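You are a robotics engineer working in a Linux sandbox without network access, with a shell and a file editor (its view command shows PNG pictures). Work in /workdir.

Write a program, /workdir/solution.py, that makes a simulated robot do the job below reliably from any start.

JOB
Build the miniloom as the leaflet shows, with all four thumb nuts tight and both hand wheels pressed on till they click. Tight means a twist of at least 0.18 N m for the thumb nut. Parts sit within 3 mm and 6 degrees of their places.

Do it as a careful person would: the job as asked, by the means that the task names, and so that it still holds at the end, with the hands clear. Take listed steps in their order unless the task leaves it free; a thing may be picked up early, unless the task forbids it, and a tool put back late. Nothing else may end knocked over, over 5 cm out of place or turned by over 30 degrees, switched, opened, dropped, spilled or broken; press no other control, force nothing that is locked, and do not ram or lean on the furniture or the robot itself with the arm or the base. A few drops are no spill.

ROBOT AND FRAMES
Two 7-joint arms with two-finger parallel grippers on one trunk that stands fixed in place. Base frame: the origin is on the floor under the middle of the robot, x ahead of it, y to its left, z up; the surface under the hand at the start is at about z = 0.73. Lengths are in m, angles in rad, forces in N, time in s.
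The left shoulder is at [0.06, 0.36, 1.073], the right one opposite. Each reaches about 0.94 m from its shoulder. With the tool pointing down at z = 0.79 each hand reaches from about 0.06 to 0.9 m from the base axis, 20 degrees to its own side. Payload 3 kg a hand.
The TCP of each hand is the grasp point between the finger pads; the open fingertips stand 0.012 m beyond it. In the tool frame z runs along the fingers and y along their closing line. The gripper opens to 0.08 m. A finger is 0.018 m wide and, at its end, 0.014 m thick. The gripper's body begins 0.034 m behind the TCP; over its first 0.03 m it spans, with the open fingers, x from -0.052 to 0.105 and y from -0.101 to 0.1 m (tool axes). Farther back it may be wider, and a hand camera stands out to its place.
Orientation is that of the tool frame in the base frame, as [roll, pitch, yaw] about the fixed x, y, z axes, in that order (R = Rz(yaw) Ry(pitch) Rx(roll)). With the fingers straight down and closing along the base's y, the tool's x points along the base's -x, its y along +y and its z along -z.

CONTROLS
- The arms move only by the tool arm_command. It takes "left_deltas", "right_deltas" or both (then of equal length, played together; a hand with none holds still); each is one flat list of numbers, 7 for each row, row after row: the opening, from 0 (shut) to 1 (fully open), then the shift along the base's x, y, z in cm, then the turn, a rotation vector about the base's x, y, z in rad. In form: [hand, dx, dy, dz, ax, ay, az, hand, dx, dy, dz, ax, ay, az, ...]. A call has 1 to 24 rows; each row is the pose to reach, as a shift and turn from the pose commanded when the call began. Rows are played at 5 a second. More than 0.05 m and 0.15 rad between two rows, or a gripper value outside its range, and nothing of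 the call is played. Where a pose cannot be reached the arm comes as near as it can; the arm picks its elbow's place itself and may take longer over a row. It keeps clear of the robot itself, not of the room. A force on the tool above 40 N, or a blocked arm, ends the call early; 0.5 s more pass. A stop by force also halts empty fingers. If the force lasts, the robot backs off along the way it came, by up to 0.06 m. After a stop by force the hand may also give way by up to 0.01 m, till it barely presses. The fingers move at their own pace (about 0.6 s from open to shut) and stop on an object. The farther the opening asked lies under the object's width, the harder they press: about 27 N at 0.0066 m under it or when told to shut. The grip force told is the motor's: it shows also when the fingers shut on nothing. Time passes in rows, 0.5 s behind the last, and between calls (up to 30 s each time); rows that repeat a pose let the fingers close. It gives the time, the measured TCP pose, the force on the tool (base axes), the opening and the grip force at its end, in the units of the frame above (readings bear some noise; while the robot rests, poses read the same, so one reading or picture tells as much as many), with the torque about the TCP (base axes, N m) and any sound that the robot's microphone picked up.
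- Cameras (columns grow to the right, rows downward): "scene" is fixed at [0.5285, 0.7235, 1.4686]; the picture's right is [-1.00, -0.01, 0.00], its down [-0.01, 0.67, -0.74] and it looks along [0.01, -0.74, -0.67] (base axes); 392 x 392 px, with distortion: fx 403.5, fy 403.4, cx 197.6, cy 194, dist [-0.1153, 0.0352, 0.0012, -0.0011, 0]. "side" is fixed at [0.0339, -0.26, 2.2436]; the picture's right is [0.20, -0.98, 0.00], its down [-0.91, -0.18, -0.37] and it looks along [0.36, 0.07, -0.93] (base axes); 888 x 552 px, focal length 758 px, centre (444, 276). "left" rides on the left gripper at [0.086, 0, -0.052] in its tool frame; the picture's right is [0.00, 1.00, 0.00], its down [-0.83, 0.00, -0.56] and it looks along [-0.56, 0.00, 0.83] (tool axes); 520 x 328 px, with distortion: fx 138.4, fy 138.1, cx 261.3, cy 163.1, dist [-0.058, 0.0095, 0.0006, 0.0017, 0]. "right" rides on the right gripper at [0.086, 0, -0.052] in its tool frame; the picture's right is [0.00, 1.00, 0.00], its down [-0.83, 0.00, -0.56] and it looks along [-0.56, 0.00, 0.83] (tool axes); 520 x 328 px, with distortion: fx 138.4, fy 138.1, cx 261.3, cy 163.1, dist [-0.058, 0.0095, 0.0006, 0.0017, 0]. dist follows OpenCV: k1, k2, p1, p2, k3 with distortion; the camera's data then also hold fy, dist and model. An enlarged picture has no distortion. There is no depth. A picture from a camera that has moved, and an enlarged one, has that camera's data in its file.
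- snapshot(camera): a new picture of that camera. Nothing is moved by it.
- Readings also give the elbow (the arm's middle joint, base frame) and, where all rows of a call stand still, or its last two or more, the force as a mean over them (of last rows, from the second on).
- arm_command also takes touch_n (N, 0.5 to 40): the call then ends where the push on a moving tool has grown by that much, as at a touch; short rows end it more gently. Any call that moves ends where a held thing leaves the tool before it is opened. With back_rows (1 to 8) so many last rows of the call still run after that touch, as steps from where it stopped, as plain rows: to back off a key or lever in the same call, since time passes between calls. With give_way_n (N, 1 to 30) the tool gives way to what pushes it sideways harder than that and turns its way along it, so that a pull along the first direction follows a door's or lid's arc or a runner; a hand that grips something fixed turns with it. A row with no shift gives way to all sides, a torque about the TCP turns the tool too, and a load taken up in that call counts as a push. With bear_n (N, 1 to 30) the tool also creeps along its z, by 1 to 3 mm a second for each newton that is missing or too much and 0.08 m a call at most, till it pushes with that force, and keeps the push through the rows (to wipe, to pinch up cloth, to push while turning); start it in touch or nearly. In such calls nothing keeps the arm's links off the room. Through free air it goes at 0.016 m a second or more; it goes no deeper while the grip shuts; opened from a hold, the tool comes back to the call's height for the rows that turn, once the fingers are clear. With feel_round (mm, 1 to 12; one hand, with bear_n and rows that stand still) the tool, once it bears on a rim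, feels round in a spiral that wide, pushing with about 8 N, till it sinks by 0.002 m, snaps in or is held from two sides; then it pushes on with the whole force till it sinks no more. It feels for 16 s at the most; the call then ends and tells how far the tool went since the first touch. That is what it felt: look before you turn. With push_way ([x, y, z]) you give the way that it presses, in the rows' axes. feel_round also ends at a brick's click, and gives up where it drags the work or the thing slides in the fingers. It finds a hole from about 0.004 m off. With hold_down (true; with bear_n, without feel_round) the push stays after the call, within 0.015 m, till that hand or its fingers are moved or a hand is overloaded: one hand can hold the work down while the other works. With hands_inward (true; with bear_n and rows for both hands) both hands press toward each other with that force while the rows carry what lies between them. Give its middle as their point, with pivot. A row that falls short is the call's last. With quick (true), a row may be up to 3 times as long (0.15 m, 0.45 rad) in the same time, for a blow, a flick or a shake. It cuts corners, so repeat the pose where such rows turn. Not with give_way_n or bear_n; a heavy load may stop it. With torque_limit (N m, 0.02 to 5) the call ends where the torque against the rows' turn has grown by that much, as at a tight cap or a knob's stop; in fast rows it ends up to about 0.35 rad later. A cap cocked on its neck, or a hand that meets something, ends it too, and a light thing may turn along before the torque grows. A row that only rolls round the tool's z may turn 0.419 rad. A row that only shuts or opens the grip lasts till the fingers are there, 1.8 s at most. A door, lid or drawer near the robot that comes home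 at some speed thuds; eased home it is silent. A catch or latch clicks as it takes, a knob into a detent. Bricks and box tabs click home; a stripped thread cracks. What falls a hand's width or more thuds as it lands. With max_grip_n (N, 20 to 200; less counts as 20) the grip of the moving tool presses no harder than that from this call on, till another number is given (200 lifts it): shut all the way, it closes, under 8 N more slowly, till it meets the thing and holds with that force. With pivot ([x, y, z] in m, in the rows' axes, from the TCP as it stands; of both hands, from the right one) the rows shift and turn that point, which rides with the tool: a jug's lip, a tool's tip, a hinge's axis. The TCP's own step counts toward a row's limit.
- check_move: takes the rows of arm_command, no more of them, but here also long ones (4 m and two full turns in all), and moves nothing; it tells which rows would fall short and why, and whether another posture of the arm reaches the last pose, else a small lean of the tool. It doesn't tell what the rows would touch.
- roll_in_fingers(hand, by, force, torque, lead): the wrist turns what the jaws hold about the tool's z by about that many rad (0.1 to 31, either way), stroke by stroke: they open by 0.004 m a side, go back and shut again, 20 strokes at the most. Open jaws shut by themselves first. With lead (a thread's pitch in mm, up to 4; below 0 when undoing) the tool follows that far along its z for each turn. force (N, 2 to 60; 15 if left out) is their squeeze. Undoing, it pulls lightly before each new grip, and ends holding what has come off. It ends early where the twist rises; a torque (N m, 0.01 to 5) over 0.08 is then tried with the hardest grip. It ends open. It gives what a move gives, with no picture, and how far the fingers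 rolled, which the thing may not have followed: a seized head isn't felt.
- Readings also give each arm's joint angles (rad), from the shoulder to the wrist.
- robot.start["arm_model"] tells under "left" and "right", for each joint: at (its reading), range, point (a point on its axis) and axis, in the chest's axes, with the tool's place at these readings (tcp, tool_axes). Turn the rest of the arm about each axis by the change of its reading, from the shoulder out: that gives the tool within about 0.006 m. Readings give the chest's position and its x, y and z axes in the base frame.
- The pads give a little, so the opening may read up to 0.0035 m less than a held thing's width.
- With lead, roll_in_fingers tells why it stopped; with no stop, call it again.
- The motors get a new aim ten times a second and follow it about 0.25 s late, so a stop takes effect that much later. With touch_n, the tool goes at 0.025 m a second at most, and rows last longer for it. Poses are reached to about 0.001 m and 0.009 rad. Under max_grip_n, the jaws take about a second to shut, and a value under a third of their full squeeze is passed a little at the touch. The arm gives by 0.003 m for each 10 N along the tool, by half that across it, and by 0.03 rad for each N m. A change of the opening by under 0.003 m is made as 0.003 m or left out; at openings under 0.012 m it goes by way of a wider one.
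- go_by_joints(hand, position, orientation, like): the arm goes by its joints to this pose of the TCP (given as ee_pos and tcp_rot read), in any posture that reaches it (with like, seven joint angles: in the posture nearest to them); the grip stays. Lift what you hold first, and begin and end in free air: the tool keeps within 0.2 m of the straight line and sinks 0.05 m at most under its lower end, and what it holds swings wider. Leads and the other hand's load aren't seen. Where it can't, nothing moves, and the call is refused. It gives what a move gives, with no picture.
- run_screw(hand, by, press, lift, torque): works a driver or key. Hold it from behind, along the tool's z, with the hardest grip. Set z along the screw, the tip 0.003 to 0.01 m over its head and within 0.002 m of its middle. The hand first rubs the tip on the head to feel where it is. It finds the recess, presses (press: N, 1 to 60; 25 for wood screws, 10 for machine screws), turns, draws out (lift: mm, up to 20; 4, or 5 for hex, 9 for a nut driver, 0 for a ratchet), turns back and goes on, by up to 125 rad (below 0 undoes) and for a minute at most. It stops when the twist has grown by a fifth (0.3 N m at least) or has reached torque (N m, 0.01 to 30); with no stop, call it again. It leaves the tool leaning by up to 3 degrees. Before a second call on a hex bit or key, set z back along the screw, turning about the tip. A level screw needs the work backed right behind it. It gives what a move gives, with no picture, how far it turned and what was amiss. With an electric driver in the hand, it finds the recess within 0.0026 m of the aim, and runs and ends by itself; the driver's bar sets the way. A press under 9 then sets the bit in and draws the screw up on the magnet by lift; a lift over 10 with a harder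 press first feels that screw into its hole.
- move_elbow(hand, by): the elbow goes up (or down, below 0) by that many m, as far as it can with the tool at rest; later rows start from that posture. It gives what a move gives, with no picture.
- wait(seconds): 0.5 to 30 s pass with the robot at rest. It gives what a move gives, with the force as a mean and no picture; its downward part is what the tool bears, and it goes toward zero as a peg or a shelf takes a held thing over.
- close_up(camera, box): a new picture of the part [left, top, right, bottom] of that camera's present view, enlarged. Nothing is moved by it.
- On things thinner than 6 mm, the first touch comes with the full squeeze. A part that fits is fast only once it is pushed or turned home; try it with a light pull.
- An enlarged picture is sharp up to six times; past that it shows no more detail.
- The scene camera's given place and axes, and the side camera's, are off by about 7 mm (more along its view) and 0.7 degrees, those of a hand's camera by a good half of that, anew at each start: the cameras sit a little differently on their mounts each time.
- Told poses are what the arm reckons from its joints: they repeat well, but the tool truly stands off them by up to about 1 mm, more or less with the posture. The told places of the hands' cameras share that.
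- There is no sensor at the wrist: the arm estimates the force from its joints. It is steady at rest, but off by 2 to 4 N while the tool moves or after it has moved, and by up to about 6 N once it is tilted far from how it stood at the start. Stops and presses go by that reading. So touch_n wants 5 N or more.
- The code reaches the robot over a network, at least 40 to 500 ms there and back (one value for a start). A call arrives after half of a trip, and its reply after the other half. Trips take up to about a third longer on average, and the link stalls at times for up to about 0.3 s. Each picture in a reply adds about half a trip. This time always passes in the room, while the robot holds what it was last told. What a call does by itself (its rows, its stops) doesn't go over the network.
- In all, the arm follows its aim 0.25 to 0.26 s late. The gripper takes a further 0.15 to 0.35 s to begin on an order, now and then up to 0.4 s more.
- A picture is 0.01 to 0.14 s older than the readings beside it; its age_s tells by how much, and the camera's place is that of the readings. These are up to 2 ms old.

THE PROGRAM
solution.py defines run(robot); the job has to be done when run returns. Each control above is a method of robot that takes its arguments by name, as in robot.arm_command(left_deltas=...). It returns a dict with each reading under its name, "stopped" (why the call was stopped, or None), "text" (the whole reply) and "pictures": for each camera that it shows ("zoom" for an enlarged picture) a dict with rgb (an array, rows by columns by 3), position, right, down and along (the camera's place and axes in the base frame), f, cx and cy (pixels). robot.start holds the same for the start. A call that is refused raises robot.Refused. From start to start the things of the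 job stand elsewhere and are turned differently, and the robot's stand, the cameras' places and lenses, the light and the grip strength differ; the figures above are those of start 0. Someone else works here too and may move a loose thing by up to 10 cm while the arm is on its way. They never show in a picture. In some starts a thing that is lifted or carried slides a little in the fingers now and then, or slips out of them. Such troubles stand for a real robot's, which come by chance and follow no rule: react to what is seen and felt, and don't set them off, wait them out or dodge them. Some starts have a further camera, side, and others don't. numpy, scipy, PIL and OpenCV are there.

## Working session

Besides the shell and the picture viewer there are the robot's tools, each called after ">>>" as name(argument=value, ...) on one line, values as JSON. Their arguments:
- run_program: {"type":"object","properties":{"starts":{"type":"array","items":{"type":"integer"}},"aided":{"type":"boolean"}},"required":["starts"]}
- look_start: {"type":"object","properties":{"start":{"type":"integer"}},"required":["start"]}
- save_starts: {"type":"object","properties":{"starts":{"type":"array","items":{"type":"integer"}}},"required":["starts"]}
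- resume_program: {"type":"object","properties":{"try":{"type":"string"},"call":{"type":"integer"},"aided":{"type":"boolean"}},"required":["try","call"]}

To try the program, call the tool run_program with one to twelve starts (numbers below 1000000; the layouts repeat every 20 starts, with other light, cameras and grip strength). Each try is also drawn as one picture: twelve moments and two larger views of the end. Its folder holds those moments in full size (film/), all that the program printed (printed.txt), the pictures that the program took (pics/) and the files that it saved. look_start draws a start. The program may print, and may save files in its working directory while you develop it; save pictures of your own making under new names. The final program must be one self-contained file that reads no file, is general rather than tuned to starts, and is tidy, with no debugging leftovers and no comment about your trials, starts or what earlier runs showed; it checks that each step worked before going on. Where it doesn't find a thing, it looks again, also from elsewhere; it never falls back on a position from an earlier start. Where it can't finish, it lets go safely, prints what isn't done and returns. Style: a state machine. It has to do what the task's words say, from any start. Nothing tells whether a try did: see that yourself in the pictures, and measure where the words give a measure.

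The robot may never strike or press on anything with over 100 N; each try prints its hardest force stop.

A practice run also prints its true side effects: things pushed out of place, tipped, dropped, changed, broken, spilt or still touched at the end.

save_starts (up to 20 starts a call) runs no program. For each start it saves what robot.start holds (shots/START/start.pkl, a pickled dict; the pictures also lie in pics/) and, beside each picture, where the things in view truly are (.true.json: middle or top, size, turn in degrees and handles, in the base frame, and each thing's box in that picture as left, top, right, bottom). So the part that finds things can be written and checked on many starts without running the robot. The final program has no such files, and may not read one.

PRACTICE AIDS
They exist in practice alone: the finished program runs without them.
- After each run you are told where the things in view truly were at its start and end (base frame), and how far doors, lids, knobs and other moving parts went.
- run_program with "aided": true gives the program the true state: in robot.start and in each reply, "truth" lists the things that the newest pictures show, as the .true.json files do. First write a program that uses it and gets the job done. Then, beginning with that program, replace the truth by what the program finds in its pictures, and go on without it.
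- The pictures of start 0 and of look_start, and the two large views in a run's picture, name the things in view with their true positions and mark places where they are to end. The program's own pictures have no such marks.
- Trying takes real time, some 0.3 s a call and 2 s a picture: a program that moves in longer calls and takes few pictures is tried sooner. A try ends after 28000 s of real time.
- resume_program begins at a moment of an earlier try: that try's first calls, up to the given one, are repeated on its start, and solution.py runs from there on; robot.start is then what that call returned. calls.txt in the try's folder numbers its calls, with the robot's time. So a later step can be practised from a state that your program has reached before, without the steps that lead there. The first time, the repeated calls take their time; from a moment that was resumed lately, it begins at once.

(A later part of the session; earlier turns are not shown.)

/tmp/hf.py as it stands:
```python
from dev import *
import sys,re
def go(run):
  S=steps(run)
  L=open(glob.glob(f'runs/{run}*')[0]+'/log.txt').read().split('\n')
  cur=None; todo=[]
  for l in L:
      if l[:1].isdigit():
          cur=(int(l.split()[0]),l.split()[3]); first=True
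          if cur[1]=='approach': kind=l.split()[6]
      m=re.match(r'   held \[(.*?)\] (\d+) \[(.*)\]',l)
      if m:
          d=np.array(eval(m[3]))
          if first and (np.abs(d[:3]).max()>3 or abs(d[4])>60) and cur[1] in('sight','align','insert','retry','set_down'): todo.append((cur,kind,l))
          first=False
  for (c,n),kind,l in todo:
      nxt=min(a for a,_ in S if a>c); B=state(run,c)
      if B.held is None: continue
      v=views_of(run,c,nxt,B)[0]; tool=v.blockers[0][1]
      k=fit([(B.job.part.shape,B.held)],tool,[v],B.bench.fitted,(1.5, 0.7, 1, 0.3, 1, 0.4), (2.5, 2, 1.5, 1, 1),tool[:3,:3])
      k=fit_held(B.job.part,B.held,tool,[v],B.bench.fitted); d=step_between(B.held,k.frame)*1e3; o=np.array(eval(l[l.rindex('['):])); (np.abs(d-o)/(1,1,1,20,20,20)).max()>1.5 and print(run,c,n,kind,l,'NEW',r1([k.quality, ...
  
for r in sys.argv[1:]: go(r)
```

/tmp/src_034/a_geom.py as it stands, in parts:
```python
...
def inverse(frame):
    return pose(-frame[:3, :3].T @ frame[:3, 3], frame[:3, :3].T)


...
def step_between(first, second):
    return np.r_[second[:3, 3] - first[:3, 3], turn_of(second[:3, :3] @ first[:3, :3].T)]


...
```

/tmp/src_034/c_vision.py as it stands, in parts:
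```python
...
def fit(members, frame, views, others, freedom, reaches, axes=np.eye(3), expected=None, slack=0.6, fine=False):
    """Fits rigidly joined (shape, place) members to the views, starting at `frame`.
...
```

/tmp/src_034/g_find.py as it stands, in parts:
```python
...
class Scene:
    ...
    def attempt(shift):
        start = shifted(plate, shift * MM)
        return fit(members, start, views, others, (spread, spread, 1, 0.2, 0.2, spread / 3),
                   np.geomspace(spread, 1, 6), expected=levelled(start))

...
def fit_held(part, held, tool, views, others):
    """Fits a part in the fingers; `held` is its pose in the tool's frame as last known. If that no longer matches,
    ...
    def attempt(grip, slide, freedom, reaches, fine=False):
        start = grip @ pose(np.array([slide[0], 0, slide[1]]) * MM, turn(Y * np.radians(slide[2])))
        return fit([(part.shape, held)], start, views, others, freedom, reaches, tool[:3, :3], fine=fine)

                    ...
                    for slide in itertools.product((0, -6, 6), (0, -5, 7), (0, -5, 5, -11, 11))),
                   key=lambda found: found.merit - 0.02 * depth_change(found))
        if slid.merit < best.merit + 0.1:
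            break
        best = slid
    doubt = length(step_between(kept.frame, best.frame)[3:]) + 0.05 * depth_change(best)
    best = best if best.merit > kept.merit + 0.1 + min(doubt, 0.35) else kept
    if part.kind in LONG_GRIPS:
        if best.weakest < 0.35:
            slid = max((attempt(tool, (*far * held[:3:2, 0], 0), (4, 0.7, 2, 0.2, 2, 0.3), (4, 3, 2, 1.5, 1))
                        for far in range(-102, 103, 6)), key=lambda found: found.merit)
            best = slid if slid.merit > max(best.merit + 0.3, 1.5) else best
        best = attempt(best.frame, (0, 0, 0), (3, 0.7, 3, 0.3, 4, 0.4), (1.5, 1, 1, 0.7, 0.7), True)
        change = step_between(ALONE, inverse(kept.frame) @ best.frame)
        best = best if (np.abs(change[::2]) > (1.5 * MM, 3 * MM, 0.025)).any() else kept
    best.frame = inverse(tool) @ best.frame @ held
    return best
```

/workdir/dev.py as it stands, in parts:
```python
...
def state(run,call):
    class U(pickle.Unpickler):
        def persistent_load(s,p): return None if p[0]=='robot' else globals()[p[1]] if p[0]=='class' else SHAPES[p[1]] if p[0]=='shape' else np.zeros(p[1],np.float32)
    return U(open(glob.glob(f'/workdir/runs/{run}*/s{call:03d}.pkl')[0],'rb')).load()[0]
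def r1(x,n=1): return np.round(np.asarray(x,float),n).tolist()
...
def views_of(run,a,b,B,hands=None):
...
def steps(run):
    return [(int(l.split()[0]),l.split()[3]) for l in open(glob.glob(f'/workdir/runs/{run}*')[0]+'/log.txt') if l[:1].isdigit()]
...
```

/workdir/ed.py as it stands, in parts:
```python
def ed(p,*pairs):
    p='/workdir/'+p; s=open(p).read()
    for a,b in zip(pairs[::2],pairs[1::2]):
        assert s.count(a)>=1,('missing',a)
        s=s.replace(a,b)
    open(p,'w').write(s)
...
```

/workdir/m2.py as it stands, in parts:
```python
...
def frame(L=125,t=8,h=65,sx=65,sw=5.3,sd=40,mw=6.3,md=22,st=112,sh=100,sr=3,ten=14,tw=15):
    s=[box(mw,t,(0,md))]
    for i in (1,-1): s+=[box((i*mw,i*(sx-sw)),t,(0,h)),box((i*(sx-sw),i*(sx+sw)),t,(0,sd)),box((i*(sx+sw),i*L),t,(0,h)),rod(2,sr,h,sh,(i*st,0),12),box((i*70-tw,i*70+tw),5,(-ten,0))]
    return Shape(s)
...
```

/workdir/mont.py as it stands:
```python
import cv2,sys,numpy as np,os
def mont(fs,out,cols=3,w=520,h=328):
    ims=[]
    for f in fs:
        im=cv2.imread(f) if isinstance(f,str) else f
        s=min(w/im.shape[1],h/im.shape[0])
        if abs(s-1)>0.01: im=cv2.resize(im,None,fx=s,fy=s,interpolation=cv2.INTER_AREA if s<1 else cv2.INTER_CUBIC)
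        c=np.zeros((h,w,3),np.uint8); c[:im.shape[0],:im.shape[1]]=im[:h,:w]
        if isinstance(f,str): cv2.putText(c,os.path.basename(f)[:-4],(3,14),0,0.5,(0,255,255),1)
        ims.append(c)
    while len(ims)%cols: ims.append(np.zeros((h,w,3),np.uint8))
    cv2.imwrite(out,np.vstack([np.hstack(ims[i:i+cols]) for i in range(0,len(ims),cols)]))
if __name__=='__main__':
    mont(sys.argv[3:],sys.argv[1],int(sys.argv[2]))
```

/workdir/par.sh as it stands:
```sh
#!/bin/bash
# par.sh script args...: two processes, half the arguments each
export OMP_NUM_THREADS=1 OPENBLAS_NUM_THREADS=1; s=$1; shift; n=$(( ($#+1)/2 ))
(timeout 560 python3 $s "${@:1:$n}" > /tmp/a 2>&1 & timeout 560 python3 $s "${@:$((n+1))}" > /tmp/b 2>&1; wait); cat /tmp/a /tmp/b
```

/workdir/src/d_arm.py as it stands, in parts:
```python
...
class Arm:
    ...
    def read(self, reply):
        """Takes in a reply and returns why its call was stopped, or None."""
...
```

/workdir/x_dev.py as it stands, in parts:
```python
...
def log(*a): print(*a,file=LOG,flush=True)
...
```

```bash
cd /workdir && cat > /tmp/h5.py <<'E'
from dev import *
import sys
for run in sys.argv[1:]:
    L=open(glob.glob(f'runs/{run}*')[0]+'/log.txt').read().split('\n')
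    S=steps(run); c=[a for a,n in S if n=='sight'][-1]; B=state(run,c)
    if B.job.kind!='heddle': continue
    r=[a for a,n in S if n=='release'][-1]
    V=views_of(run,c,r,B)[:2]; out=[]
    for v in V:
        tool=v.blockers[0][1]; m=[(B.job.part.shape,B.held)]
        k=fit(m,tool,[v],B.bench.fitted,(1.5, 0.7, 1, 0.3, 1, 0.4), (2.5, 2, 1.5, 1, 1),tool[:3,:3])
        p=fit(m,k.frame,[v],B.bench.fitted,(3, 0.7, 3, 0.3, 4, 0.4), (1.5, 1, 1, 0.7, 0.7),tool[:3,:3],fine=True)
        n=fit_held(B.job.part,B.held,tool,[v],B.bench.fitted)
        f=lambda F:r1(step_between(B.held,inverse(tool)@F.frame@B.held)[::2]*1e3,0)
        out.append(f'kept {k.merit:.2f} {f(k)} fine {p.merit:.2f} {f(p)} all {n.merit:.2f} {r1(step_between(B.held,n.frame)[::2]*1e3,0)}')
    E=state(run,r)
    print(run[:3],run[9:],' | '.join(out),'end',r1(step_between(B.held,E.held)[::2]*1e3,0))
E
./par.sh /tmp/h5.py $(ls runs | grep -E '^03[345]') | sed 's/\.0\b//g; s/, / /g'
```

```text
033 101 kept 1.68 [-0 -0 2] fine 1.71 [-0 -1 14] all 1.68 [-0 -0 2] | kept 1.69 [0 -0 2] fine 1.68 [0 -1 12] all 1.69 [0 -0 2] end [0 -0 6]
033 109 kept 1.45 [-1 -0 3] fine 1.47 [-1 -1 13] all 1.45 [-1 -0 3] | kept 1.54 [-1 -0 3] fine 1.56 [-1 -1 9] all 1.54 [-1 -0 3] end [-1 -1 8]
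033 110 kept 1.63 [1 -0 3] fine 1.63 [1 -1 1] all 1.63 [1 -0 3] | kept 1.70 [1 -0 2] fine 1.69 [1 -1 0] all 1.70 [1 -0 2] end [1 -0 4]
033 111 kept 0.89 [0 -0 4] fine 0.88 [2 -3 3] all 0.88 [2 -3 3] | kept 0.86 [0 -0 3] fine 0.87 [2 -2 -5] all 1.62 [18 -2 -8] end [24 -3 -24]
033 112 kept 1.55 [-1 -0 2] fine 1.60 [-1 0 13] all 1.55 [-1 -0 2] | kept 1.62 [-1 -0 3] fine 1.65 [-1 0 16] all 1.62 [-1 -0 3] end [-0 -0 7]
033 113 kept 1.55 [-1 -0 3] fine 1.62 [-1 -0 13] all 1.55 [-1 -0 3] | kept 1.58 [-0 -0 2] fine 1.63 [-0 0 13] all 1.58 [-0 -0 2] end [-1 -0 7]
033 115 kept 1.50 [0 -0 3] fine 1.54 [1 -2 -8] all 1.50 [0 -0 3] | kept 1.60 [-0 -0 2] fine 1.54 [-0 -2 -2] all 1.60 [-0 -0 2] end [0 -1 5]
033 116 kept 1.37 [1 -0 4] fine 1.58 [1 -2 4] all 1.37 [1 -0 4] | kept 1.55 [1 -0 3] fine 1.62 [1 -1 2] all 1.55 [1 -0 3] end [0 -0 8]
033 117 kept 1.66 [-0 -0 8] fine 1.66 [-0 -1 17] all 1.66 [-0 -0 8] | kept 1.73 [-0 -0 8] fine 1.73 [-0 -1 22] all 1.73 [-0 -0 8] end [-0 -1 18]
033 119 kept 1.64 [1 -0 2] fine 1.64 [1 -2 -8] all 1.64 [1 -0 2] | kept 1.65 [1 -0 4] fine 1.65 [1 -1 4] all 1.65 [1 -0 4] end [1 -0 6]
034 121 kept 1.55 [1 -0 4] fine 1.61 [1 -1 20] all 1.55 [1 -0 4] | kept 1.61 [1 -0 5] fine 1.64 [1 -1 23] all 1.61 [1 -0 5] end [1 -0 11]
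034 122 kept 1.76 [0 0 3] fine 1.77 [0 -0 13] all 1.76 [0 0 3] | kept 1.75 [-0 -0 4] fine 1.75 [0 -1 12] all 1.75 [-0 -0 4] end [0 -0 8]
034 124 kept 1.59 [-0 -0 3] fine 1.62 [0 -1 2] all 1.59 [-0 -0 3] | kept 1.57 [-0 -0 2] fine 1.57 [0 -1 -2] all 1.57 [-0 -0 2] end [-0 -0 6]
034 125 kept 1.53 [1 -0 3] fine 1.54 [1 -0 7] all 1.53 [1 -0 3] | kept 1.19 [1 -0 5] fine 1.73 [1 -1 12] all 1.19 [1 -0 5] end [1 -0 8]
034 126 kept 1.47 [1 -0 3] fine 1.54 [1 -1 4] all 1.47 [1 -0 3] | kept 1.51 [1 -0 3] fine 1.58 [1 -1 4] all 1.51 [1 -0 3] end [2 -2 -23]
034 127 kept 1.48 [1 -0 3] fine 1.45 [1 -1 10] all 1.48 [1 -0 3] | kept 1.60 [1 -0 3] fine 1.53 [1 -2 -4] all 1.60 [1 -0 3] end [1 -1 7]
034 128 kept 1.52 [0 -0 3] fine 1.61 [1 -3 -1] all 1.52 [0 -0 3] | kept 1.49 [-0 -0 4] fine 1.70 [0 -3 -1] all 1.49 [-0 -0 4] end [0 -1 9]
034 131 kept 1.73 [1 -0 8] fine 1.69 [1 2 62] all 1.69 [1 2 62] | kept 1.75 [1 -0 8] fine 1.77 [1 2 59] all 1.77 [1 2 59] end [1 2 58]
034 147 kept 1.48 [1 -0 3] fine 1.53 [1 -5 -12] all 1.53 [1 -5 -12] | kept 1.73 [1 -0 2] fine 1.78 [1 -6 -10] all 1.78 [1 -6 -10] end [3 -6 -193]
035 123 kept 0.94 [1 -0 3] fine 1.73 [6 5 87] all 1.62 [7 4 76] | kept 0.91 [1 -0 3] fine 1.49 [5 3 67] all 1.60 [7 5 83] end [9 -0 -17]
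```

```bash
cd /workdir && python3 - <<'E'
from ed import *
ed('src/g_find.py',"""        if best.weakest < 0.35:
            slid = max((attempt(tool, (*far * held[:3:2, 0], 0), (4, 0.7, 2, 0.2, 2, 0.3), (4, 3, 2, 1.5, 1))
                        for far in range(-102, 103, 6)), key=lambda found: found.merit)
            best = slid if slid.merit > max(best.merit + 0.3, 1.5) else best
""","""        if kept.weakest < 0.35:
            slid = max((attempt(tool, (*far * held[:3:2, 0], 0), (4, 0.7, 2, 0.2, 1, 0.3), (4, 3, 2, 1.5, 1))
                        for far in range(-100, 101, 4)), key=lambda found: found.merit)
            best = slid if slid.merit > max(best.merit - 0.1, 1.45) else best
""")
E
python3 /tmp/h5.py 035_start123 033_start111 034_start125 | sed 's/\.0\b//g; s/, / /g'; ./par.sh /tmp/hf.py $(ls runs | grep -E '^03[34]') 2>&1 | sed 's/, / /g' | sort -k4,4 | grep -vE "nut|wheel" | cut -c1-170
```

```text
035 123 kept 0.94 [1 -0 3] fine 1.73 [6 5 87] all 1.62 [7 4 76] | kept 0.91 [1 -0 3] fine 1.49 [5 3 67] all 1.58 [7 4 81] end [9 -0 -17]
033 111 kept 0.89 [0 -0 4] fine 0.88 [2 -3 3] all 0.88 [2 -3 3] | kept 0.86 [0 -0 3] fine 0.87 [2 -2 -5] all 1.62 [18 -2 -8] end [24 -3 -24]
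034 125 kept 1.53 [1 -0 3] fine 1.54 [1 -0 7] all 1.53 [1 -0 3] | kept 1.19 [1 -0 5] fine 1.73 [1 -1 12] all 1.19 [1 -0 5] end [1 -0 8]
033_start115 122 sight beam    held [0.94 0.65] 111 [4.1 0.2 -1.3 0.2 0.6 -2.8] NEW [0.92 0.56] [-1.0 0.2 -0.7 -0.0 6.6 -1.9]
034_start124 151 align beam    held [0.97 0.5] 103 [5.7 0.0 -0.7 0.3 -3.8 1.5] NEW [0.98 0.5] [-0.0 0.0 -0.5 0.0 0.0 1.2]
033_start111 856 sight heddle    held [0.75 0.37] 133 [0.1 -0.4 -6.5 -13.2 83.8 2.7] NEW [0.85 0.03] [2.3 -0.3 -3.1 -12.2 3.0 3.6]
033_start111 859 align heddle    held [0.89 0.84] 137 [18.1 0.3 1.5 7.5 -124.6 -7.1] NEW [0.72 0.23] [-0.1 -0.2 -0.1 0.1 8.1 -3.1]
034_start147 909 align heddle    held [0.8 0.75] 122 [2.1 0.5 -3.4 1.3 -37.2 -1.7] NEW [0.77 0.76] [0.5 0.3 -3.6 -5.6 -10.6 5.7]
033_start111 204 sight keeper    held [0.78 0.12] 181 [8.3 -1.1 -1.0 -0.2 -6.3 -3.5] NEW [0.97 0.94] [54.7 -1.2 -0.7 0.4 -6.8 -3.6]
033_start111 234 retry keeper    held [0.77 0.52] 195 [-10.3 -1.4 -6.7 2.5 190.0 -14.3] NEW [0.94 0.93] [53.8 -0.1 -6.6 0.1 15.1 2.4]
033_start111 239 set_down keeper    held [0.83 0.79] 174 [0.3 1.3 -1.9 -2.1 73.3 -18.7] NEW [0.84 0.66] [-7.5 0.1 1.4 -1.0 74.1 -6.1]
033_start110 258 align rail    held [0.65 0.57] 98 [-2.3 2.2 -10.2 -3.5 -116.1 -17.1] NEW [0.66 0.61] [-0.1 0.2 -0.1 0.1 -5.2 0.8]
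```

```bash
cd /workdir && python3 - <<'E'
from ed import *
ed('src/g_find.py',"(4, 0.7, 2, 0.2, 1, 0.3), (4, 3, 2, 1.5, 1))","(4, 0.7, 2, 0.2, 2, 0.3), (4, 3, 2, 1.5, 1))")
E
./build.sh x_dev.py
```

```text
(no output)
```

>>> run_program(starts=[163,183,140,129,130,132,133,134,135,136,137,138])

```text
start 163: the program ran to its end; ended at 1767 s after 921 calls; force stops 0; side effects: none; picture: runs/036_start163/film.png
truly, at the start (base frame, m): side frame middle [0.43, 0.245, 0.79], turned -90.0 degrees; keeper strip middle [0.423, 0.294, 0.735], turned -88.0 degrees; cross rail middle [0.42, 0.349, 0.736], turned 2.0 degrees; loom beam middle [0.524, 0.418, 0.743], turned -87.0 degrees; heddle block middle [0.229, 0.077, 0.76], turned -54.0 degrees; side frame middle [0.43, -0.115, 0.79], turned -90.0 degrees; keeper strip middle [0.389, -0.168, 0.735], turned -91.0 degrees; cross rail middle [0.383, -0.217, 0.736], turned -7.0 degrees; loom beam middle [0.524, -0.287, 0.743], turned -90.0 degrees; heddle block middle [0.245, -0.237, 0.76], turned -139.0 degrees; stretcher middle [0.43, 0.468, 0.747], turned 0.0 degrees; small heddle middle [0.43, -0.338, 0.773], turned 0.0 degrees; thumb nut middle [0.226, 0.2, 0.736], turned 171.0 degrees; thumb nut middle [0.26, 0.314, 0.736], turned 122.0 degrees; hand wheel middle [0.25, 0.44, 0.761], turned 90.0 degrees; thumb nut middle [0.326, -0.284, 0.736], turned 105.0 degrees
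truly, at the end (base frame, m): side frame middle [0.404, 0.157, 0.794], turned -90.0 degrees; keeper strip middle [0.404, 0.156, 0.821], turned 90.0 degrees; cross rail middle [0.297, 0.067, 0.832], turned -89.0 degrees; loom beam middle [0.34, 0.06, 0.795], turned 0.0 degrees; heddle block middle [0.405, -0.023, 0.847], turned -90.0 degrees; side frame middle [0.405, -0.022, 0.794], turned -90.0 degrees; keeper strip middle [0.405, -0.022, 0.821], turned 90.0 degrees; cross rail middle [0.512, 0.068, 0.832], turned 90.0 degrees; loom beam middle [0.47, 0.062, 0.795], turned 0.0 degrees; heddle block middle [0.404, 0.157, 0.847], turned -90.0 degrees; stretcher middle [0.405, 0.067, 0.775], turned -90.0 degrees; small heddle middle [0.405, 0.068, 0.841], turned 90.0 degrees; thumb nut middle [0.296, 0.157, 0.844], turned -85.0 degrees; thumb nut middle [0.297, -0.023, 0.844], turned 86.0 degrees; hand wheel middle [0.34, -0.043, 0.795], turned 0.0 degrees; thumb nut middle [0.512, 0.157, 0.844], turned -135.0 degrees
sight: stopped in row 6 (right hand): the held thing left the tool; the commanded pose is now the measured one
grasp: the nut is not in the fingers
The miniloom is built.

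start 183: the program ran to its end; ended at 1844 s after 827 calls; force stops 0; side effects: none; picture: runs/036_start183/film.png
truly, at the start (base frame, m): side frame middle [0.43, 0.245, 0.79], turned -90.0 degrees; keeper strip middle [0.423, 0.294, 0.735], turned -88.0 degrees; cross rail middle [0.42, 0.349, 0.736], turned 2.0 degrees; loom beam middle [0.523, 0.418, 0.743], turned -87.0 degrees; heddle block middle [0.229, 0.077, 0.76], turned -54.0 degrees; side frame middle [0.43, -0.115, 0.79], turned -90.0 degrees; keeper strip middle [0.389, -0.167, 0.735], turned -91.0 degrees; cross rail middle [0.383, -0.217, 0.736], turned -7.0 degrees; loom beam middle [0.524, -0.287, 0.743], turned -90.0 degrees; heddle block middle [0.245, -0.237, 0.76], turned -139.0 degrees; stretcher middle [0.43, 0.468, 0.747], turned 0.0 degrees; small heddle middle [0.43, -0.338, 0.773], turned 0.0 degrees; thumb nut middle [0.226, 0.2, 0.736], turned 171.0 degrees; thumb nut middle [0.26, 0.314, 0.736], turned 122.0 degrees; hand wheel middle [0.25, 0.44, 0.761], turned 90.0 degrees; thumb nut middle [0.326, -0.284, 0.736], turned 105.0 degrees
truly, at the end (base frame, m): side frame middle [0.404, 0.155, 0.794], turned -90.0 degrees; keeper strip middle [0.404, 0.155, 0.821], turned 90.0 degrees; cross rail middle [0.296, 0.064, 0.832], turned 90.0 degrees; loom beam middle [0.339, 0.058, 0.795], turned 0.0 degrees; heddle block middle [0.404, -0.024, 0.847], turned 90.0 degrees; side frame middle [0.403, -0.025, 0.794], turned -90.0 degrees; keeper strip middle [0.404, -0.024, 0.821], turned 90.0 degrees; cross rail middle [0.512, 0.065, 0.832], turned 90.0 degrees; loom beam middle [0.468, 0.06, 0.795], turned 0.0 degrees; heddle block middle [0.404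, 0.155, 0.847], turned -90.0 degrees; stretcher middle [0.404, 0.065, 0.775], turned -90.0 degrees; small heddle middle [0.404, 0.068, 0.841], turned 90.0 degrees; thumb nut middle [0.295, -0.025, 0.844], turned 136.0 degrees; thumb nut middle [0.511, -0.025, 0.844], turned 83.0 degrees; hand wheel middle [0.339, -0.045, 0.795], turned 0.0 degrees; thumb nut middle [0.512, 0.155, 0.844], turned 171.0 degrees
lift: stopped in row 6 (left hand): the held thing left the tool; the commanded pose is now the measured one
The miniloom is built.

start 140: the program ran to its end; ended at 1447 s after 781 calls; force stops 0; side effects: none; picture: runs/036_start140/film.png
truly, at the start (base frame, m): side frame middle [0.68, 0.045, 0.79], turned -90.0 degrees; keeper strip middle [0.691, 0.092, 0.735], turned -87.0 degrees; cross rail middle [0.703, 0.141, 0.736], turned 1.0 degrees; loom beam middle [0.703, 0.22, 0.743], turned -97.0 degrees; heddle block middle [0.602, 0.313, 0.76], turned -46.0 degrees; side frame middle [0.68, -0.315, 0.79], turned -90.0 degrees; keeper strip middle [0.657, -0.391, 0.735], turned 79.0 degrees; cross rail middle [0.752, -0.667, 0.736], turned 151.0 degrees; loom beam middle [0.679, -0.475, 0.743], turned -101.0 degrees; heddle block middle [0.505, -0.469, 0.76], turned 53.0 degrees; stretcher middle [0.68, 0.268, 0.747], turned 0.0 degrees; small heddle middle [0.68, -0.538, 0.773], turned 0.0 degrees; thumb nut middle [0.473, -0.066, 0.736], turned -161.0 degrees; thumb nut middle [0.481, -0.122, 0.736], turned -179.0 degrees; hand wheel middle [0.5, 0.24, 0.761], turned 90.0 degrees; thumb nut middle [0.498, -0.61, 0.736], turned -148.0 degrees
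truly, at the end (base frame, m): side frame middle [0.659, -0.043, 0.794], turned -90.0 degrees; keeper strip middle [0.659, -0.043, 0.821], turned 90.0 degrees; cross rail middle [0.766, -0.134, 0.832], turned 89.0 degrees; loom beam middle [0.593, -0.138, 0.795], turned 0.0 degrees; heddle block middle [0.659, -0.042, 0.847], turned -90.0 degrees; side frame middle [0.657, -0.223, 0.794], turned -91.0 degrees; keeper strip middle [0.658, -0.223, 0.821], turned 89.0 degrees; cross rail middle [0.55, -0.132, 0.832], turned -90.0 degrees; loom beam middle [0.723, -0.139, 0.795], turned -1.0 degrees; heddle block middle [0.657, -0.223, 0.847], turned 90.0 degrees; stretcher middle [0.658, -0.133, 0.775], turned -91.0 degrees; small heddle middle [0.658, -0.132, 0.841], turned 89.0 degrees; thumb nut middle [0.765, -0.224, 0.844], turned -78.0 degrees; thumb nut middle [0.767, -0.043, 0.844], turned -63.0 degrees; hand wheel middle [0.722, -0.242, 0.795], turned -1.0 degrees; thumb nut middle [0.551, -0.042, 0.844], turned -151.0 degrees
lift: stopped in row 6 (right hand): the held thing left the tool; the commanded pose is now the measured one
The miniloom is built.

start 129: the program ran to its end; ended at 1620 s after 790 calls; force stops 0; side effects: none; picture: runs/036_start129/film.png
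truly, at the start (base frame, m): side frame middle [0.58, 0.095, 0.79], turned -90.0 degrees; keeper strip middle [0.591, 0.15, 0.735], turned -82.0 degrees; cross rail middle [0.544, 0.211, 0.736], turned -4.0 degrees; loom beam middle [0.636, 0.265, 0.743], turned -92.0 degrees; heddle block middle [0.389, 0.04, 0.76], turned -160.0 degrees; side frame middle [0.58, -0.265, 0.79], turned -90.0 degrees; keeper strip middle [0.641, -0.329, 0.735], turned -90.0 degrees; cross rail middle [0.604, -0.372, 0.736], turned 0.0 degrees; loom beam middle [0.475, -0.412, 0.743], turned -90.0 degrees; heddle block middle [0.433, -0.34, 0.76], turned -63.0 degrees; stretcher middle [0.58, 0.318, 0.747], turned 0.0 degrees; small heddle middle [0.58, -0.488, 0.773], turned 0.0 degrees; thumb nut middle [0.402, 0.151, 0.736], turned -167.0 degrees; thumb nut middle [0.36, 0.201, 0.736], turned -36.0 degrees; hand wheel middle [0.4, 0.29, 0.761], turned 90.0 degrees; thumb nut middle [0.454, -0.569, 0.736], turned 46.0 degrees
truly, at the end (base frame, m): side frame middle [0.556, 0.011, 0.794], turned -91.0 degrees; keeper strip middle [0.557, 0.011, 0.821], turned 90.0 degrees; cross rail middle [0.664, -0.081, 0.832], turned -91.0 degrees; loom beam middle [0.49, -0.084, 0.795], turned 0.0 degrees; heddle block middle [0.557, 0.011, 0.847], turned -91.0 degrees; side frame middle [0.555, -0.169, 0.794], turned -91.0 degrees; keeper strip middle [0.555, -0.17, 0.821], turned -91.0 degrees; cross rail middle [0.447, -0.078, 0.832], turned 89.0 degrees; loom beam middle [0.62, -0.085, 0.795], turned -1.0 degrees; heddle block middle [0.555, -0.17, 0.847], turned 89.0 degrees; stretcher middle [0.556, -0.08, 0.775], turned -91.0 degrees; small heddle middle [0.556, -0.079, 0.841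], turned 89.0 degrees; thumb nut middle [0.448, 0.012, 0.844], turned 148.0 degrees; thumb nut middle [0.664, 0.01, 0.844], turned 66.0 degrees; hand wheel middle [0.619, -0.188, 0.795], turned 179.0 degrees; thumb nut middle [0.447, -0.168, 0.844], turned -170.0 degrees
grasp: the nut is not in the fingers
align: the nut has turned too far in the fingers
The miniloom is built.

start 130: the program ran to its end; ended at 1588 s after 812 calls; force stops 0; side effects: none; picture: runs/036_start130/film.png
truly, at the start (base frame, m): side frame middle [0.58, 0.145, 0.79], turned -90.0 degrees; keeper strip middle [0.583, 0.212, 0.735], turned -90.0 degrees; cross rail middle [0.615, 0.267, 0.736], turned 0.0 degrees; loom beam middle [0.552, 0.314, 0.743], turned -88.0 degrees; heddle block middle [0.379, -0.091, 0.76], turned 168.0 degrees; side frame middle [0.58, -0.215, 0.79], turned -90.0 degrees; keeper strip middle [0.675, -0.359, 0.735], turned -85.0 degrees; cross rail middle [0.536, -0.538, 0.736], turned 9.0 degrees; loom beam middle [0.577, -0.271, 0.743], turned -94.0 degrees; heddle block middle [0.367, 0.073, 0.76], turned -131.0 degrees; stretcher middle [0.58, 0.368, 0.747], turned 0.0 degrees; small heddle middle [0.58, -0.438, 0.773], turned 0.0 degrees; thumb nut middle [0.41, 0.225, 0.736], turned 123.0 degrees; thumb nut middle [0.541, 0.407, 0.736], turned -115.0 degrees; hand wheel middle [0.4, 0.34, 0.761], turned 90.0 degrees; thumb nut middle [0.413, -0.174, 0.736], turned -177.0 degrees
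truly, at the end (base frame, m): side frame middle [0.556, 0.065, 0.794], turned -89.0 degrees; keeper strip middle [0.556, 0.065, 0.821], turned -89.0 degrees; cross rail middle [0.449, -0.026, 0.832], turned -90.0 degrees; loom beam middle [0.623, -0.029, 0.795], turned 1.0 degrees; heddle block middle [0.558, -0.114, 0.847], turned -89.0 degrees; side frame middle [0.559, -0.115, 0.794], turned -89.0 degrees; keeper strip middle [0.558, -0.114, 0.821], turned -89.0 degrees; cross rail middle [0.665, -0.023, 0.832], turned 90.0 degrees; loom beam middle [0.493, -0.031, 0.795], turned 1.0 degrees; heddle block middle [0.556, 0.065, 0.847], turned 91.0 degrees; stretcher middle [0.558, -0.025, 0.775], turned -89.0 degrees; small heddle middle [0.557, -0.026, 0.841], turned 91.0 degrees; thumb nut middle [0.448, 0.064, 0.844], turned 130.0 degrees; thumb nut middle [0.451, -0.116, 0.844], turned -150.0 degrees; hand wheel middle [0.494, -0.134, 0.795], turned 1.0 degrees; thumb nut middle [0.664, 0.067, 0.844], turned 81.0 degrees
sight: stopped in row 10 (right hand): the held thing left the tool; the commanded pose is now the measured one
lay_down: the keeper had to be laid down
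The miniloom is built.

start 132: the program ran to its end; ended at 1656 s after 877 calls; force stops 0; side effects: none; picture: runs/036_start132/film.png
truly, at the start (base frame, m): side frame middle [0.58, 0.095, 0.79], turned -90.0 degrees; keeper strip middle [0.559, 0.06, 0.735], turned 91.0 degrees; cross rail middle [0.613, 0.171, 0.736], turned -2.0 degrees; loom beam middle [0.602, 0.26, 0.743], turned -86.0 degrees; heddle block middle [0.378, -0.124, 0.76], turned -59.0 degrees; side frame middle [0.58, -0.265, 0.79], turned -90.0 degrees; keeper strip middle [0.477, -0.323, 0.735], turned -86.0 degrees; cross rail middle [0.601, -0.376, 0.736], turned -3.0 degrees; loom beam middle [0.572, -0.431, 0.743], turned -92.0 degrees; heddle block middle [0.446, -0.627, 0.76], turned -92.0 degrees; stretcher middle [0.58, 0.318, 0.747], turned 0.0 degrees; small heddle middle [0.58, -0.488, 0.773], turned 0.0 degrees; thumb nut middle [0.389, 0.341, 0.736], turned 172.0 degrees; thumb nut middle [0.407, 0.214, 0.736], turned -112.0 degrees; hand wheel middle [0.4, 0.29, 0.761], turned 90.0 degrees; thumb nut middle [0.594, -0.571, 0.736], turned 2.0 degrees
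truly, at the end (base frame, m): side frame middle [0.554, -0.169, 0.794], turned -90.0 degrees; keeper strip middle [0.554, 0.01, 0.821], turned 90.0 degrees; cross rail middle [0.447, -0.079, 0.832], turned -90.0 degrees; loom beam middle [0.489, -0.085, 0.795], turned 0.0 degrees; heddle block middle [0.555, 0.01, 0.847], turned -90.0 degrees; side frame middle [0.554, 0.011, 0.794], turned -90.0 degrees; keeper strip middle [0.554, -0.168, 0.821], turned -90.0 degrees; cross rail middle [0.662, -0.078, 0.832], turned 90.0 degrees; loom beam middle [0.619, -0.085, 0.795], turned 0.0 degrees; heddle block middle [0.554, -0.168, 0.847], turned 90.0 degrees; stretcher middle [0.554, -0.079, 0.775], turned -90.0 degrees; small heddle middle [0.554, -0.08, 0.841], turned 90.0 degrees; thumb nut middle [0.662, 0.011, 0.844], turned -118.0 degrees; thumb nut middle [0.446, 0.011, 0.844], turned -99.0 degrees; hand wheel middle [0.619, -0.188, 0.795], turned 2.0 degrees; thumb nut middle [0.446, -0.169, 0.844], turned 26.0 degrees
grasp: the rail is not in the fingers
sight: stopped in row 18 (right hand): the held thing left the tool; the commanded pose is now the measured one
sight: stopped in row 14 (left hand): the held thing left the tool; the commanded pose is now the measured one
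retry: the wheel does not go in
The miniloom is built.

start 133: the program ran to its end; ended at 1705 s after 829 calls; force stops 0; side effects: none; picture: runs/036_start133/film.png
truly, at the start (base frame, m): side frame middle [0.58, 0.145, 0.79], turned -90.0 degrees; keeper strip middle [0.562, 0.204, 0.735], turned -87.0 degrees; cross rail middle [0.577, 0.251, 0.736], turned 0.0 degrees; loom beam middle [0.643, 0.305, 0.743], turned -95.0 degrees; heddle block middle [0.472, 0.108, 0.76], turned 80.0 degrees; side frame middle [0.58, -0.215, 0.79], turned -90.0 degrees; keeper strip middle [0.609, -0.268, 0.735], turned -94.0 degrees; cross rail middle [0.597, -0.322, 0.736], turned 2.0 degrees; loom beam middle [0.565, -0.384, 0.743], turned -91.0 degrees; heddle block middle [0.383, -0.122, 0.76], turned -178.0 degrees; stretcher middle [0.568, 0.424, 0.745], turned -164.0 degrees; small heddle middle [0.58, -0.438, 0.773], turned 0.0 degrees; thumb nut middle [0.419, 0.249, 0.736], turned 15.0 degrees; thumb nut middle [0.377, 0.068, 0.736], turned -65.0 degrees; hand wheel middle [0.4, 0.34, 0.761], turned 90.0 degrees; thumb nut middle [0.399, -0.357, 0.736], turned -17.0 degrees
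truly, at the end (base frame, m): side frame middle [0.557, 0.058, 0.794], turned -90.0 degrees; keeper strip middle [0.557, 0.058, 0.821], turned -90.0 degrees; cross rail middle [0.449, -0.031, 0.832], turned -90.0 degrees; loom beam middle [0.492, -0.037, 0.795], turned 0.0 degrees; heddle block middle [0.557, 0.058, 0.847], turned 90.0 degrees; side frame middle [0.556, -0.122, 0.794], turned -90.0 degrees; keeper strip middle [0.556, -0.123, 0.821], turned 90.0 degrees; cross rail middle [0.665, -0.033, 0.832], turned -91.0 degrees; loom beam middle [0.622, -0.038, 0.795], turned -1.0 degrees; heddle block middle [0.555, -0.123, 0.847], turned -90.0 degrees; stretcher middle [0.557, -0.033, 0.775], turned 90.0 degrees; small heddle middle [0.556, -0.032, 0.841], turned 89.0 degrees; thumb nut middle [0.449, 0.059, 0.844], turned -141.0 degrees; thumb nut middle [0.665, 0.057, 0.844], turned 1.0 degrees; hand wheel middle [0.62, -0.141, 0.795], turned -1.0 degrees; thumb nut middle [0.448, -0.121, 0.844], turned -40.0 degrees
sight: stopped in row 5 (right hand): the held thing left the tool; the commanded pose is now the measured one
carry: stopped in row 7 (right hand): the held thing left the tool; the commanded pose is now the measured one
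The miniloom is built.

start 134: the program ran to its end; ended at 1592 s after 799 calls; force stops 0; side effects: none; picture: runs/036_start134/film.png
truly, at the start (base frame, m): side frame middle [0.58, 0.095, 0.79], turned -90.0 degrees; keeper strip middle [0.64, 0.147, 0.735], turned 97.0 degrees; cross rail middle [0.564, 0.207, 0.736], turned 1.0 degrees; loom beam middle [0.546, 0.27, 0.743], turned -100.0 degrees; heddle block middle [0.424, 0.208, 0.76], turned 121.0 degrees; side frame middle [0.58, -0.265, 0.79], turned -90.0 degrees; keeper strip middle [0.566, -0.553, 0.735], turned 97.0 degrees; cross rail middle [0.7, -0.36, 0.736], turned 12.0 degrees; loom beam middle [0.576, -0.437, 0.743], turned -90.0 degrees; heddle block middle [0.429, -0.412, 0.76], turned 163.0 degrees; stretcher middle [0.495, 0.337, 0.745], turned 4.0 degrees; small heddle middle [0.58, -0.488, 0.773], turned 0.0 degrees; thumb nut middle [0.374, -0.037, 0.736], turned -151.0 degrees; thumb nut middle [0.361, 0.33, 0.736], turned 111.0 degrees; hand wheel middle [0.4, 0.29, 0.761], turned 90.0 degrees; thumb nut middle [0.416, -0.323, 0.736], turned 57.0 degrees
truly, at the end (base frame, m): side frame middle [0.564, 0.014, 0.794], turned -94.0 degrees; keeper strip middle [0.565, 0.014, 0.821], turned -93.0 degrees; cross rail middle [0.667, -0.083, 0.832], turned -94.0 degrees; loom beam middle [0.494, -0.078, 0.795], turned -3.0 degrees; heddle block middle [0.565, 0.014, 0.847], turned -94.0 degrees; side frame middle [0.553, -0.165, 0.794], turned -93.0 degrees; keeper strip middle [0.553, -0.166, 0.821], turned -93.0 degrees; cross rail middle [0.451, -0.069, 0.832], turned 87.0 degrees; loom beam middle [0.623, -0.085, 0.795], turned -4.0 degrees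; heddle block middle [0.553, -0.166, 0.847], turned -94.0 degrees; stretcher middle [0.559, -0.076, 0.775], turned -94.0 degrees; small heddle middle [0.559, -0.078, 0.841], turned 86.0 degrees; thumb nut middle [0.661, -0.172, 0.844], turned 138.0 degrees; thumb nut middle [0.672, 0.008, 0.844], turned 3.0 degrees; hand wheel middle [0.488, -0.181, 0.795], turned -3.0 degrees; thumb nut middle [0.446, -0.159, 0.844], turned 58.0 degrees
The miniloom is built.

start 135: the program ran to its end; ended at 1583 s after 841 calls; force stops 0; side effects: none; picture: runs/036_start135/film.png
truly, at the start (base frame, m): side frame middle [0.48, 0.195, 0.79], turned -90.0 degrees; keeper strip middle [0.5, 0.25, 0.735], turned -90.0 degrees; cross rail middle [0.441, 0.293, 0.736], turned -2.0 degrees; loom beam middle [0.452, 0.369, 0.743], turned -83.0 degrees; heddle block middle [0.307, 0.269, 0.76], turned 169.0 degrees; side frame middle [0.48, -0.165, 0.79], turned -90.0 degrees; keeper strip middle [0.496, -0.211, 0.735], turned -89.0 degrees; cross rail middle [0.506, -0.469, 0.736], turned -165.0 degrees; loom beam middle [0.476, -0.332, 0.743], turned -89.0 degrees; heddle block middle [0.481, -0.27, 0.76], turned -109.0 degrees; stretcher middle [0.496, 0.461, 0.745], turned -177.0 degrees; small heddle middle [0.48, -0.388, 0.773], turned 0.0 degrees; thumb nut middle [0.348, 0.452, 0.736], turned -116.0 degrees; thumb nut middle [0.283, 0.119, 0.736], turned -90.0 degrees; hand wheel middle [0.3, 0.39, 0.761], turned 90.0 degrees; thumb nut middle [0.343, -0.431, 0.736], turned -90.0 degrees
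truly, at the end (base frame, m): side frame middle [0.453, 0.106, 0.794], turned -90.0 degrees; keeper strip middle [0.453, 0.106, 0.821], turned 90.0 degrees; cross rail middle [0.345, 0.016, 0.832], turned -90.0 degrees; loom beam middle [0.388, 0.01, 0.795], turned 0.0 degrees; heddle block middle [0.453, 0.107, 0.847], turned 90.0 degrees; side frame middle [0.453, -0.074, 0.794], turned -90.0 degrees; keeper strip middle [0.453, -0.073, 0.821], turned -90.0 degrees; cross rail middle [0.56, 0.016, 0.832], turned -90.0 degrees; loom beam middle [0.518, 0.011, 0.795], turned 0.0 degrees; heddle block middle [0.453, -0.073, 0.847], turned -90.0 degrees; stretcher middle [0.453, 0.017, 0.775], turned 90.0 degrees; small heddle middle [0.453, 0.016, 0.841], turned 90.0 degrees; thumb nut middle [0.345, -0.075, 0.844], turned -58.0 degrees; thumb nut middle [0.561, 0.106, 0.844], turned 9.0 degrees; hand wheel middle [0.389, -0.093, 0.795], turned -180.0 degrees; thumb nut middle [0.561, -0.073, 0.844], turned 179.0 degrees
grasp: the hand touched something over the nut
The miniloom is built.

start 136: the program ran to its end; ended at 1655 s after 795 calls; force stops 0; side effects: none; picture: runs/036_start136/film.png
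truly, at the start (base frame, m): side frame middle [0.63, 0.095, 0.79], turned -90.0 degrees; keeper strip middle [0.634, 0.147, 0.735], turned -89.0 degrees; cross rail middle [0.618, 0.191, 0.736], turned 2.0 degrees; loom beam middle [0.659, 0.269, 0.743], turned -92.0 degrees; heddle block middle [0.524, 0.252, 0.76], turned -19.0 degrees; side frame middle [0.63, -0.265, 0.79], turned -90.0 degrees; keeper strip middle [0.657, -0.311, 0.735], turned -91.0 degrees; cross rail middle [0.542, -0.579, 0.736], turned 10.0 degrees; loom beam middle [0.732, -0.395, 0.743], turned -77.0 degrees; heddle block middle [0.414, -0.191, 0.76], turned -142.0 degrees; stretcher middle [0.63, 0.318, 0.747], turned 0.0 degrees; small heddle middle [0.63, -0.488, 0.773], turned 0.0 degrees; thumb nut middle [0.434, 0.23, 0.736], turned 140.0 degrees; thumb nut middle [0.43, -0.04, 0.736], turned -142.0 degrees; hand wheel middle [0.45, 0.29, 0.761], turned 90.0 degrees; thumb nut middle [0.522, -0.389, 0.736], turned -128.0 degrees
truly, at the end (base frame, m): side frame middle [0.602, 0.005, 0.794], turned -90.0 degrees; keeper strip middle [0.602, 0.005, 0.821], turned 90.0 degrees; cross rail middle [0.494, -0.085, 0.832], turned -90.0 degrees; loom beam middle [0.537, -0.09, 0.795], turned 0.0 degrees; heddle block middle [0.602, 0.006, 0.847], turned 91.0 degrees; side frame middle [0.603, -0.174, 0.794], turned -90.0 degrees; keeper strip middle [0.603, -0.174, 0.821], turned 90.0 degrees; cross rail middle [0.71, -0.085, 0.832], turned 90.0 degrees; loom beam middle [0.668, -0.09, 0.795], turned 0.0 degrees; heddle block middle [0.603, -0.175, 0.847], turned -90.0 degrees; stretcher middle [0.603, -0.085, 0.775], turned -90.0 degrees; small heddle middle [0.603, -0.084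, 0.841], turned 90.0 degrees; thumb nut middle [0.494, 0.005, 0.844], turned 171.0 degrees; thumb nut middle [0.71, 0.006, 0.844], turned -78.0 degrees; hand wheel middle [0.668, -0.193, 0.795], turned -180.0 degrees; thumb nut middle [0.711, -0.174, 0.844], turned 43.0 degrees
The miniloom is built.

start 137: the program ran to its end; ended at 1486 s after 765 calls; force stops 0; side effects: none; picture: runs/036_start137/film.png
truly, at the start (base frame, m): side frame middle [0.58, 0.145, 0.79], turned -90.0 degrees; keeper strip middle [0.548, 0.18, 0.735], turned -90.0 degrees; cross rail middle [0.382, 0.01, 0.736], turned 97.0 degrees; loom beam middle [0.685, 0.281, 0.743], turned -88.0 degrees; heddle block middle [0.576, 0.231, 0.76], turned -48.0 degrees; side frame middle [0.58, -0.215, 0.79], turned -90.0 degrees; keeper strip middle [0.521, -0.537, 0.735], turned -86.0 degrees; cross rail middle [0.616, -0.27, 0.736], turned 5.0 degrees; loom beam middle [0.568, -0.394, 0.743], turned -84.0 degrees; heddle block middle [0.475, -0.325, 0.76], turned 119.0 degrees; stretcher middle [0.558, 0.411, 0.745], turned -20.0 degrees; small heddle middle [0.58, -0.438, 0.773], turned 0.0 degrees; thumb nut middle [0.47, 0.311, 0.736], turned -18.0 degrees; thumb nut middle [0.375, 0.181, 0.736], turned -164.0 degrees; hand wheel middle [0.4, 0.34, 0.761], turned 90.0 degrees; thumb nut middle [0.371, -0.133, 0.736], turned 2.0 degrees
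truly, at the end (base frame, m): side frame middle [0.555, 0.06, 0.794], turned -90.0 degrees; keeper strip middle [0.556, 0.059, 0.821], turned -90.0 degrees; cross rail middle [0.663, -0.029, 0.832], turned 90.0 degrees; loom beam middle [0.491, -0.037, 0.795], turned 1.0 degrees; heddle block middle [0.556, 0.059, 0.847], turned -90.0 degrees; side frame middle [0.556, -0.12, 0.794], turned -90.0 degrees; keeper strip middle [0.557, -0.12, 0.821], turned -90.0 degrees; cross rail middle [0.448, -0.03, 0.832], turned 90.0 degrees; loom beam middle [0.621, -0.035, 0.795], turned 0.0 degrees; heddle block middle [0.557, -0.12, 0.847], turned 90.0 degrees; stretcher middle [0.556, -0.03, 0.775], turned -90.0 degrees; small heddle middle [0.557, -0.029, 0.841], turned 90.0 degrees; thumb nut middle [0.663, 0.06, 0.844], turned -111.0 degrees; thumb nut middle [0.447, 0.059, 0.844], turned 149.0 degrees; hand wheel middle [0.621, -0.139, 0.795], turned 0.0 degrees; thumb nut middle [0.448, -0.12, 0.844], turned 40.0 degrees
The miniloom is built.

start 138: the program ran to its end; ended at 1891 s after 883 calls; force stops 0; side effects: none; picture: runs/036_start138/film.png
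truly, at the start (base frame, m): side frame middle [0.68, 0.145, 0.79], turned -90.0 degrees; keeper strip middle [0.707, 0.204, 0.735], turned -92.0 degrees; cross rail middle [0.718, 0.11, 0.736], turned -179.0 degrees; loom beam middle [0.617, 0.261, 0.743], turned -84.0 degrees; heddle block middle [0.47, -0.048, 0.76], turned 155.0 degrees; side frame middle [0.68, -0.215, 0.79], turned -90.0 degrees; keeper strip middle [0.656, -0.276, 0.735], turned -88.0 degrees; cross rail middle [0.68, -0.318, 0.736], turned 0.0 degrees; loom beam middle [0.659, -0.366, 0.743], turned -92.0 degrees; heddle block middle [0.597, -0.58, 0.76], turned 76.0 degrees; stretcher middle [0.699, 0.412, 0.745], turned -5.0 degrees; small heddle middle [0.68, -0.438, 0.773], turned 0.0 degrees; thumb nut middle [0.479, 0.081, 0.736], turned 47.0 degrees; thumb nut middle [0.623, 0.33, 0.736], turned -48.0 degrees; hand wheel middle [0.5, 0.34, 0.761], turned 90.0 degrees; thumb nut middle [0.679, -0.494, 0.736], turned 144.0 degrees
truly, at the end (base frame, m): side frame middle [0.654, -0.121, 0.794], turned -90.0 degrees; keeper strip middle [0.654, 0.058, 0.821], turned -90.0 degrees; cross rail middle [0.762, -0.032, 0.832], turned -90.0 degrees; loom beam middle [0.59, -0.037, 0.795], turned 0.0 degrees; heddle block middle [0.655, 0.058, 0.847], turned 90.0 degrees; side frame middle [0.655, 0.058, 0.794], turned -90.0 degrees; keeper strip middle [0.655, -0.122, 0.821], turned -90.0 degrees; cross rail middle [0.547, -0.031, 0.832], turned 90.0 degrees; loom beam middle [0.719, -0.037, 0.795], turned 0.0 degrees; heddle block middle [0.655, -0.122, 0.847], turned 90.0 degrees; stretcher middle [0.654, -0.032, 0.775], turned -90.0 degrees; small heddle middle [0.655, -0.033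, 0.841], turned 90.0 degrees; thumb nut middle [0.763, 0.058, 0.844], turned 108.0 degrees; thumb nut middle [0.547, 0.058, 0.844], turned 9.0 degrees; hand wheel middle [0.719, -0.14, 0.795], turned 180.0 degrees; thumb nut middle [0.762, -0.121, 0.844], turned -118.0 degrees
carry: stopped in row 4 (left hand): the held thing left the tool; the commanded pose is now the measured one
grasp: the hand touched something over the keeper
sight: stopped in row 11 (right hand): the held thing left the tool; the commanded pose is now the measured one
The miniloom is built.
```

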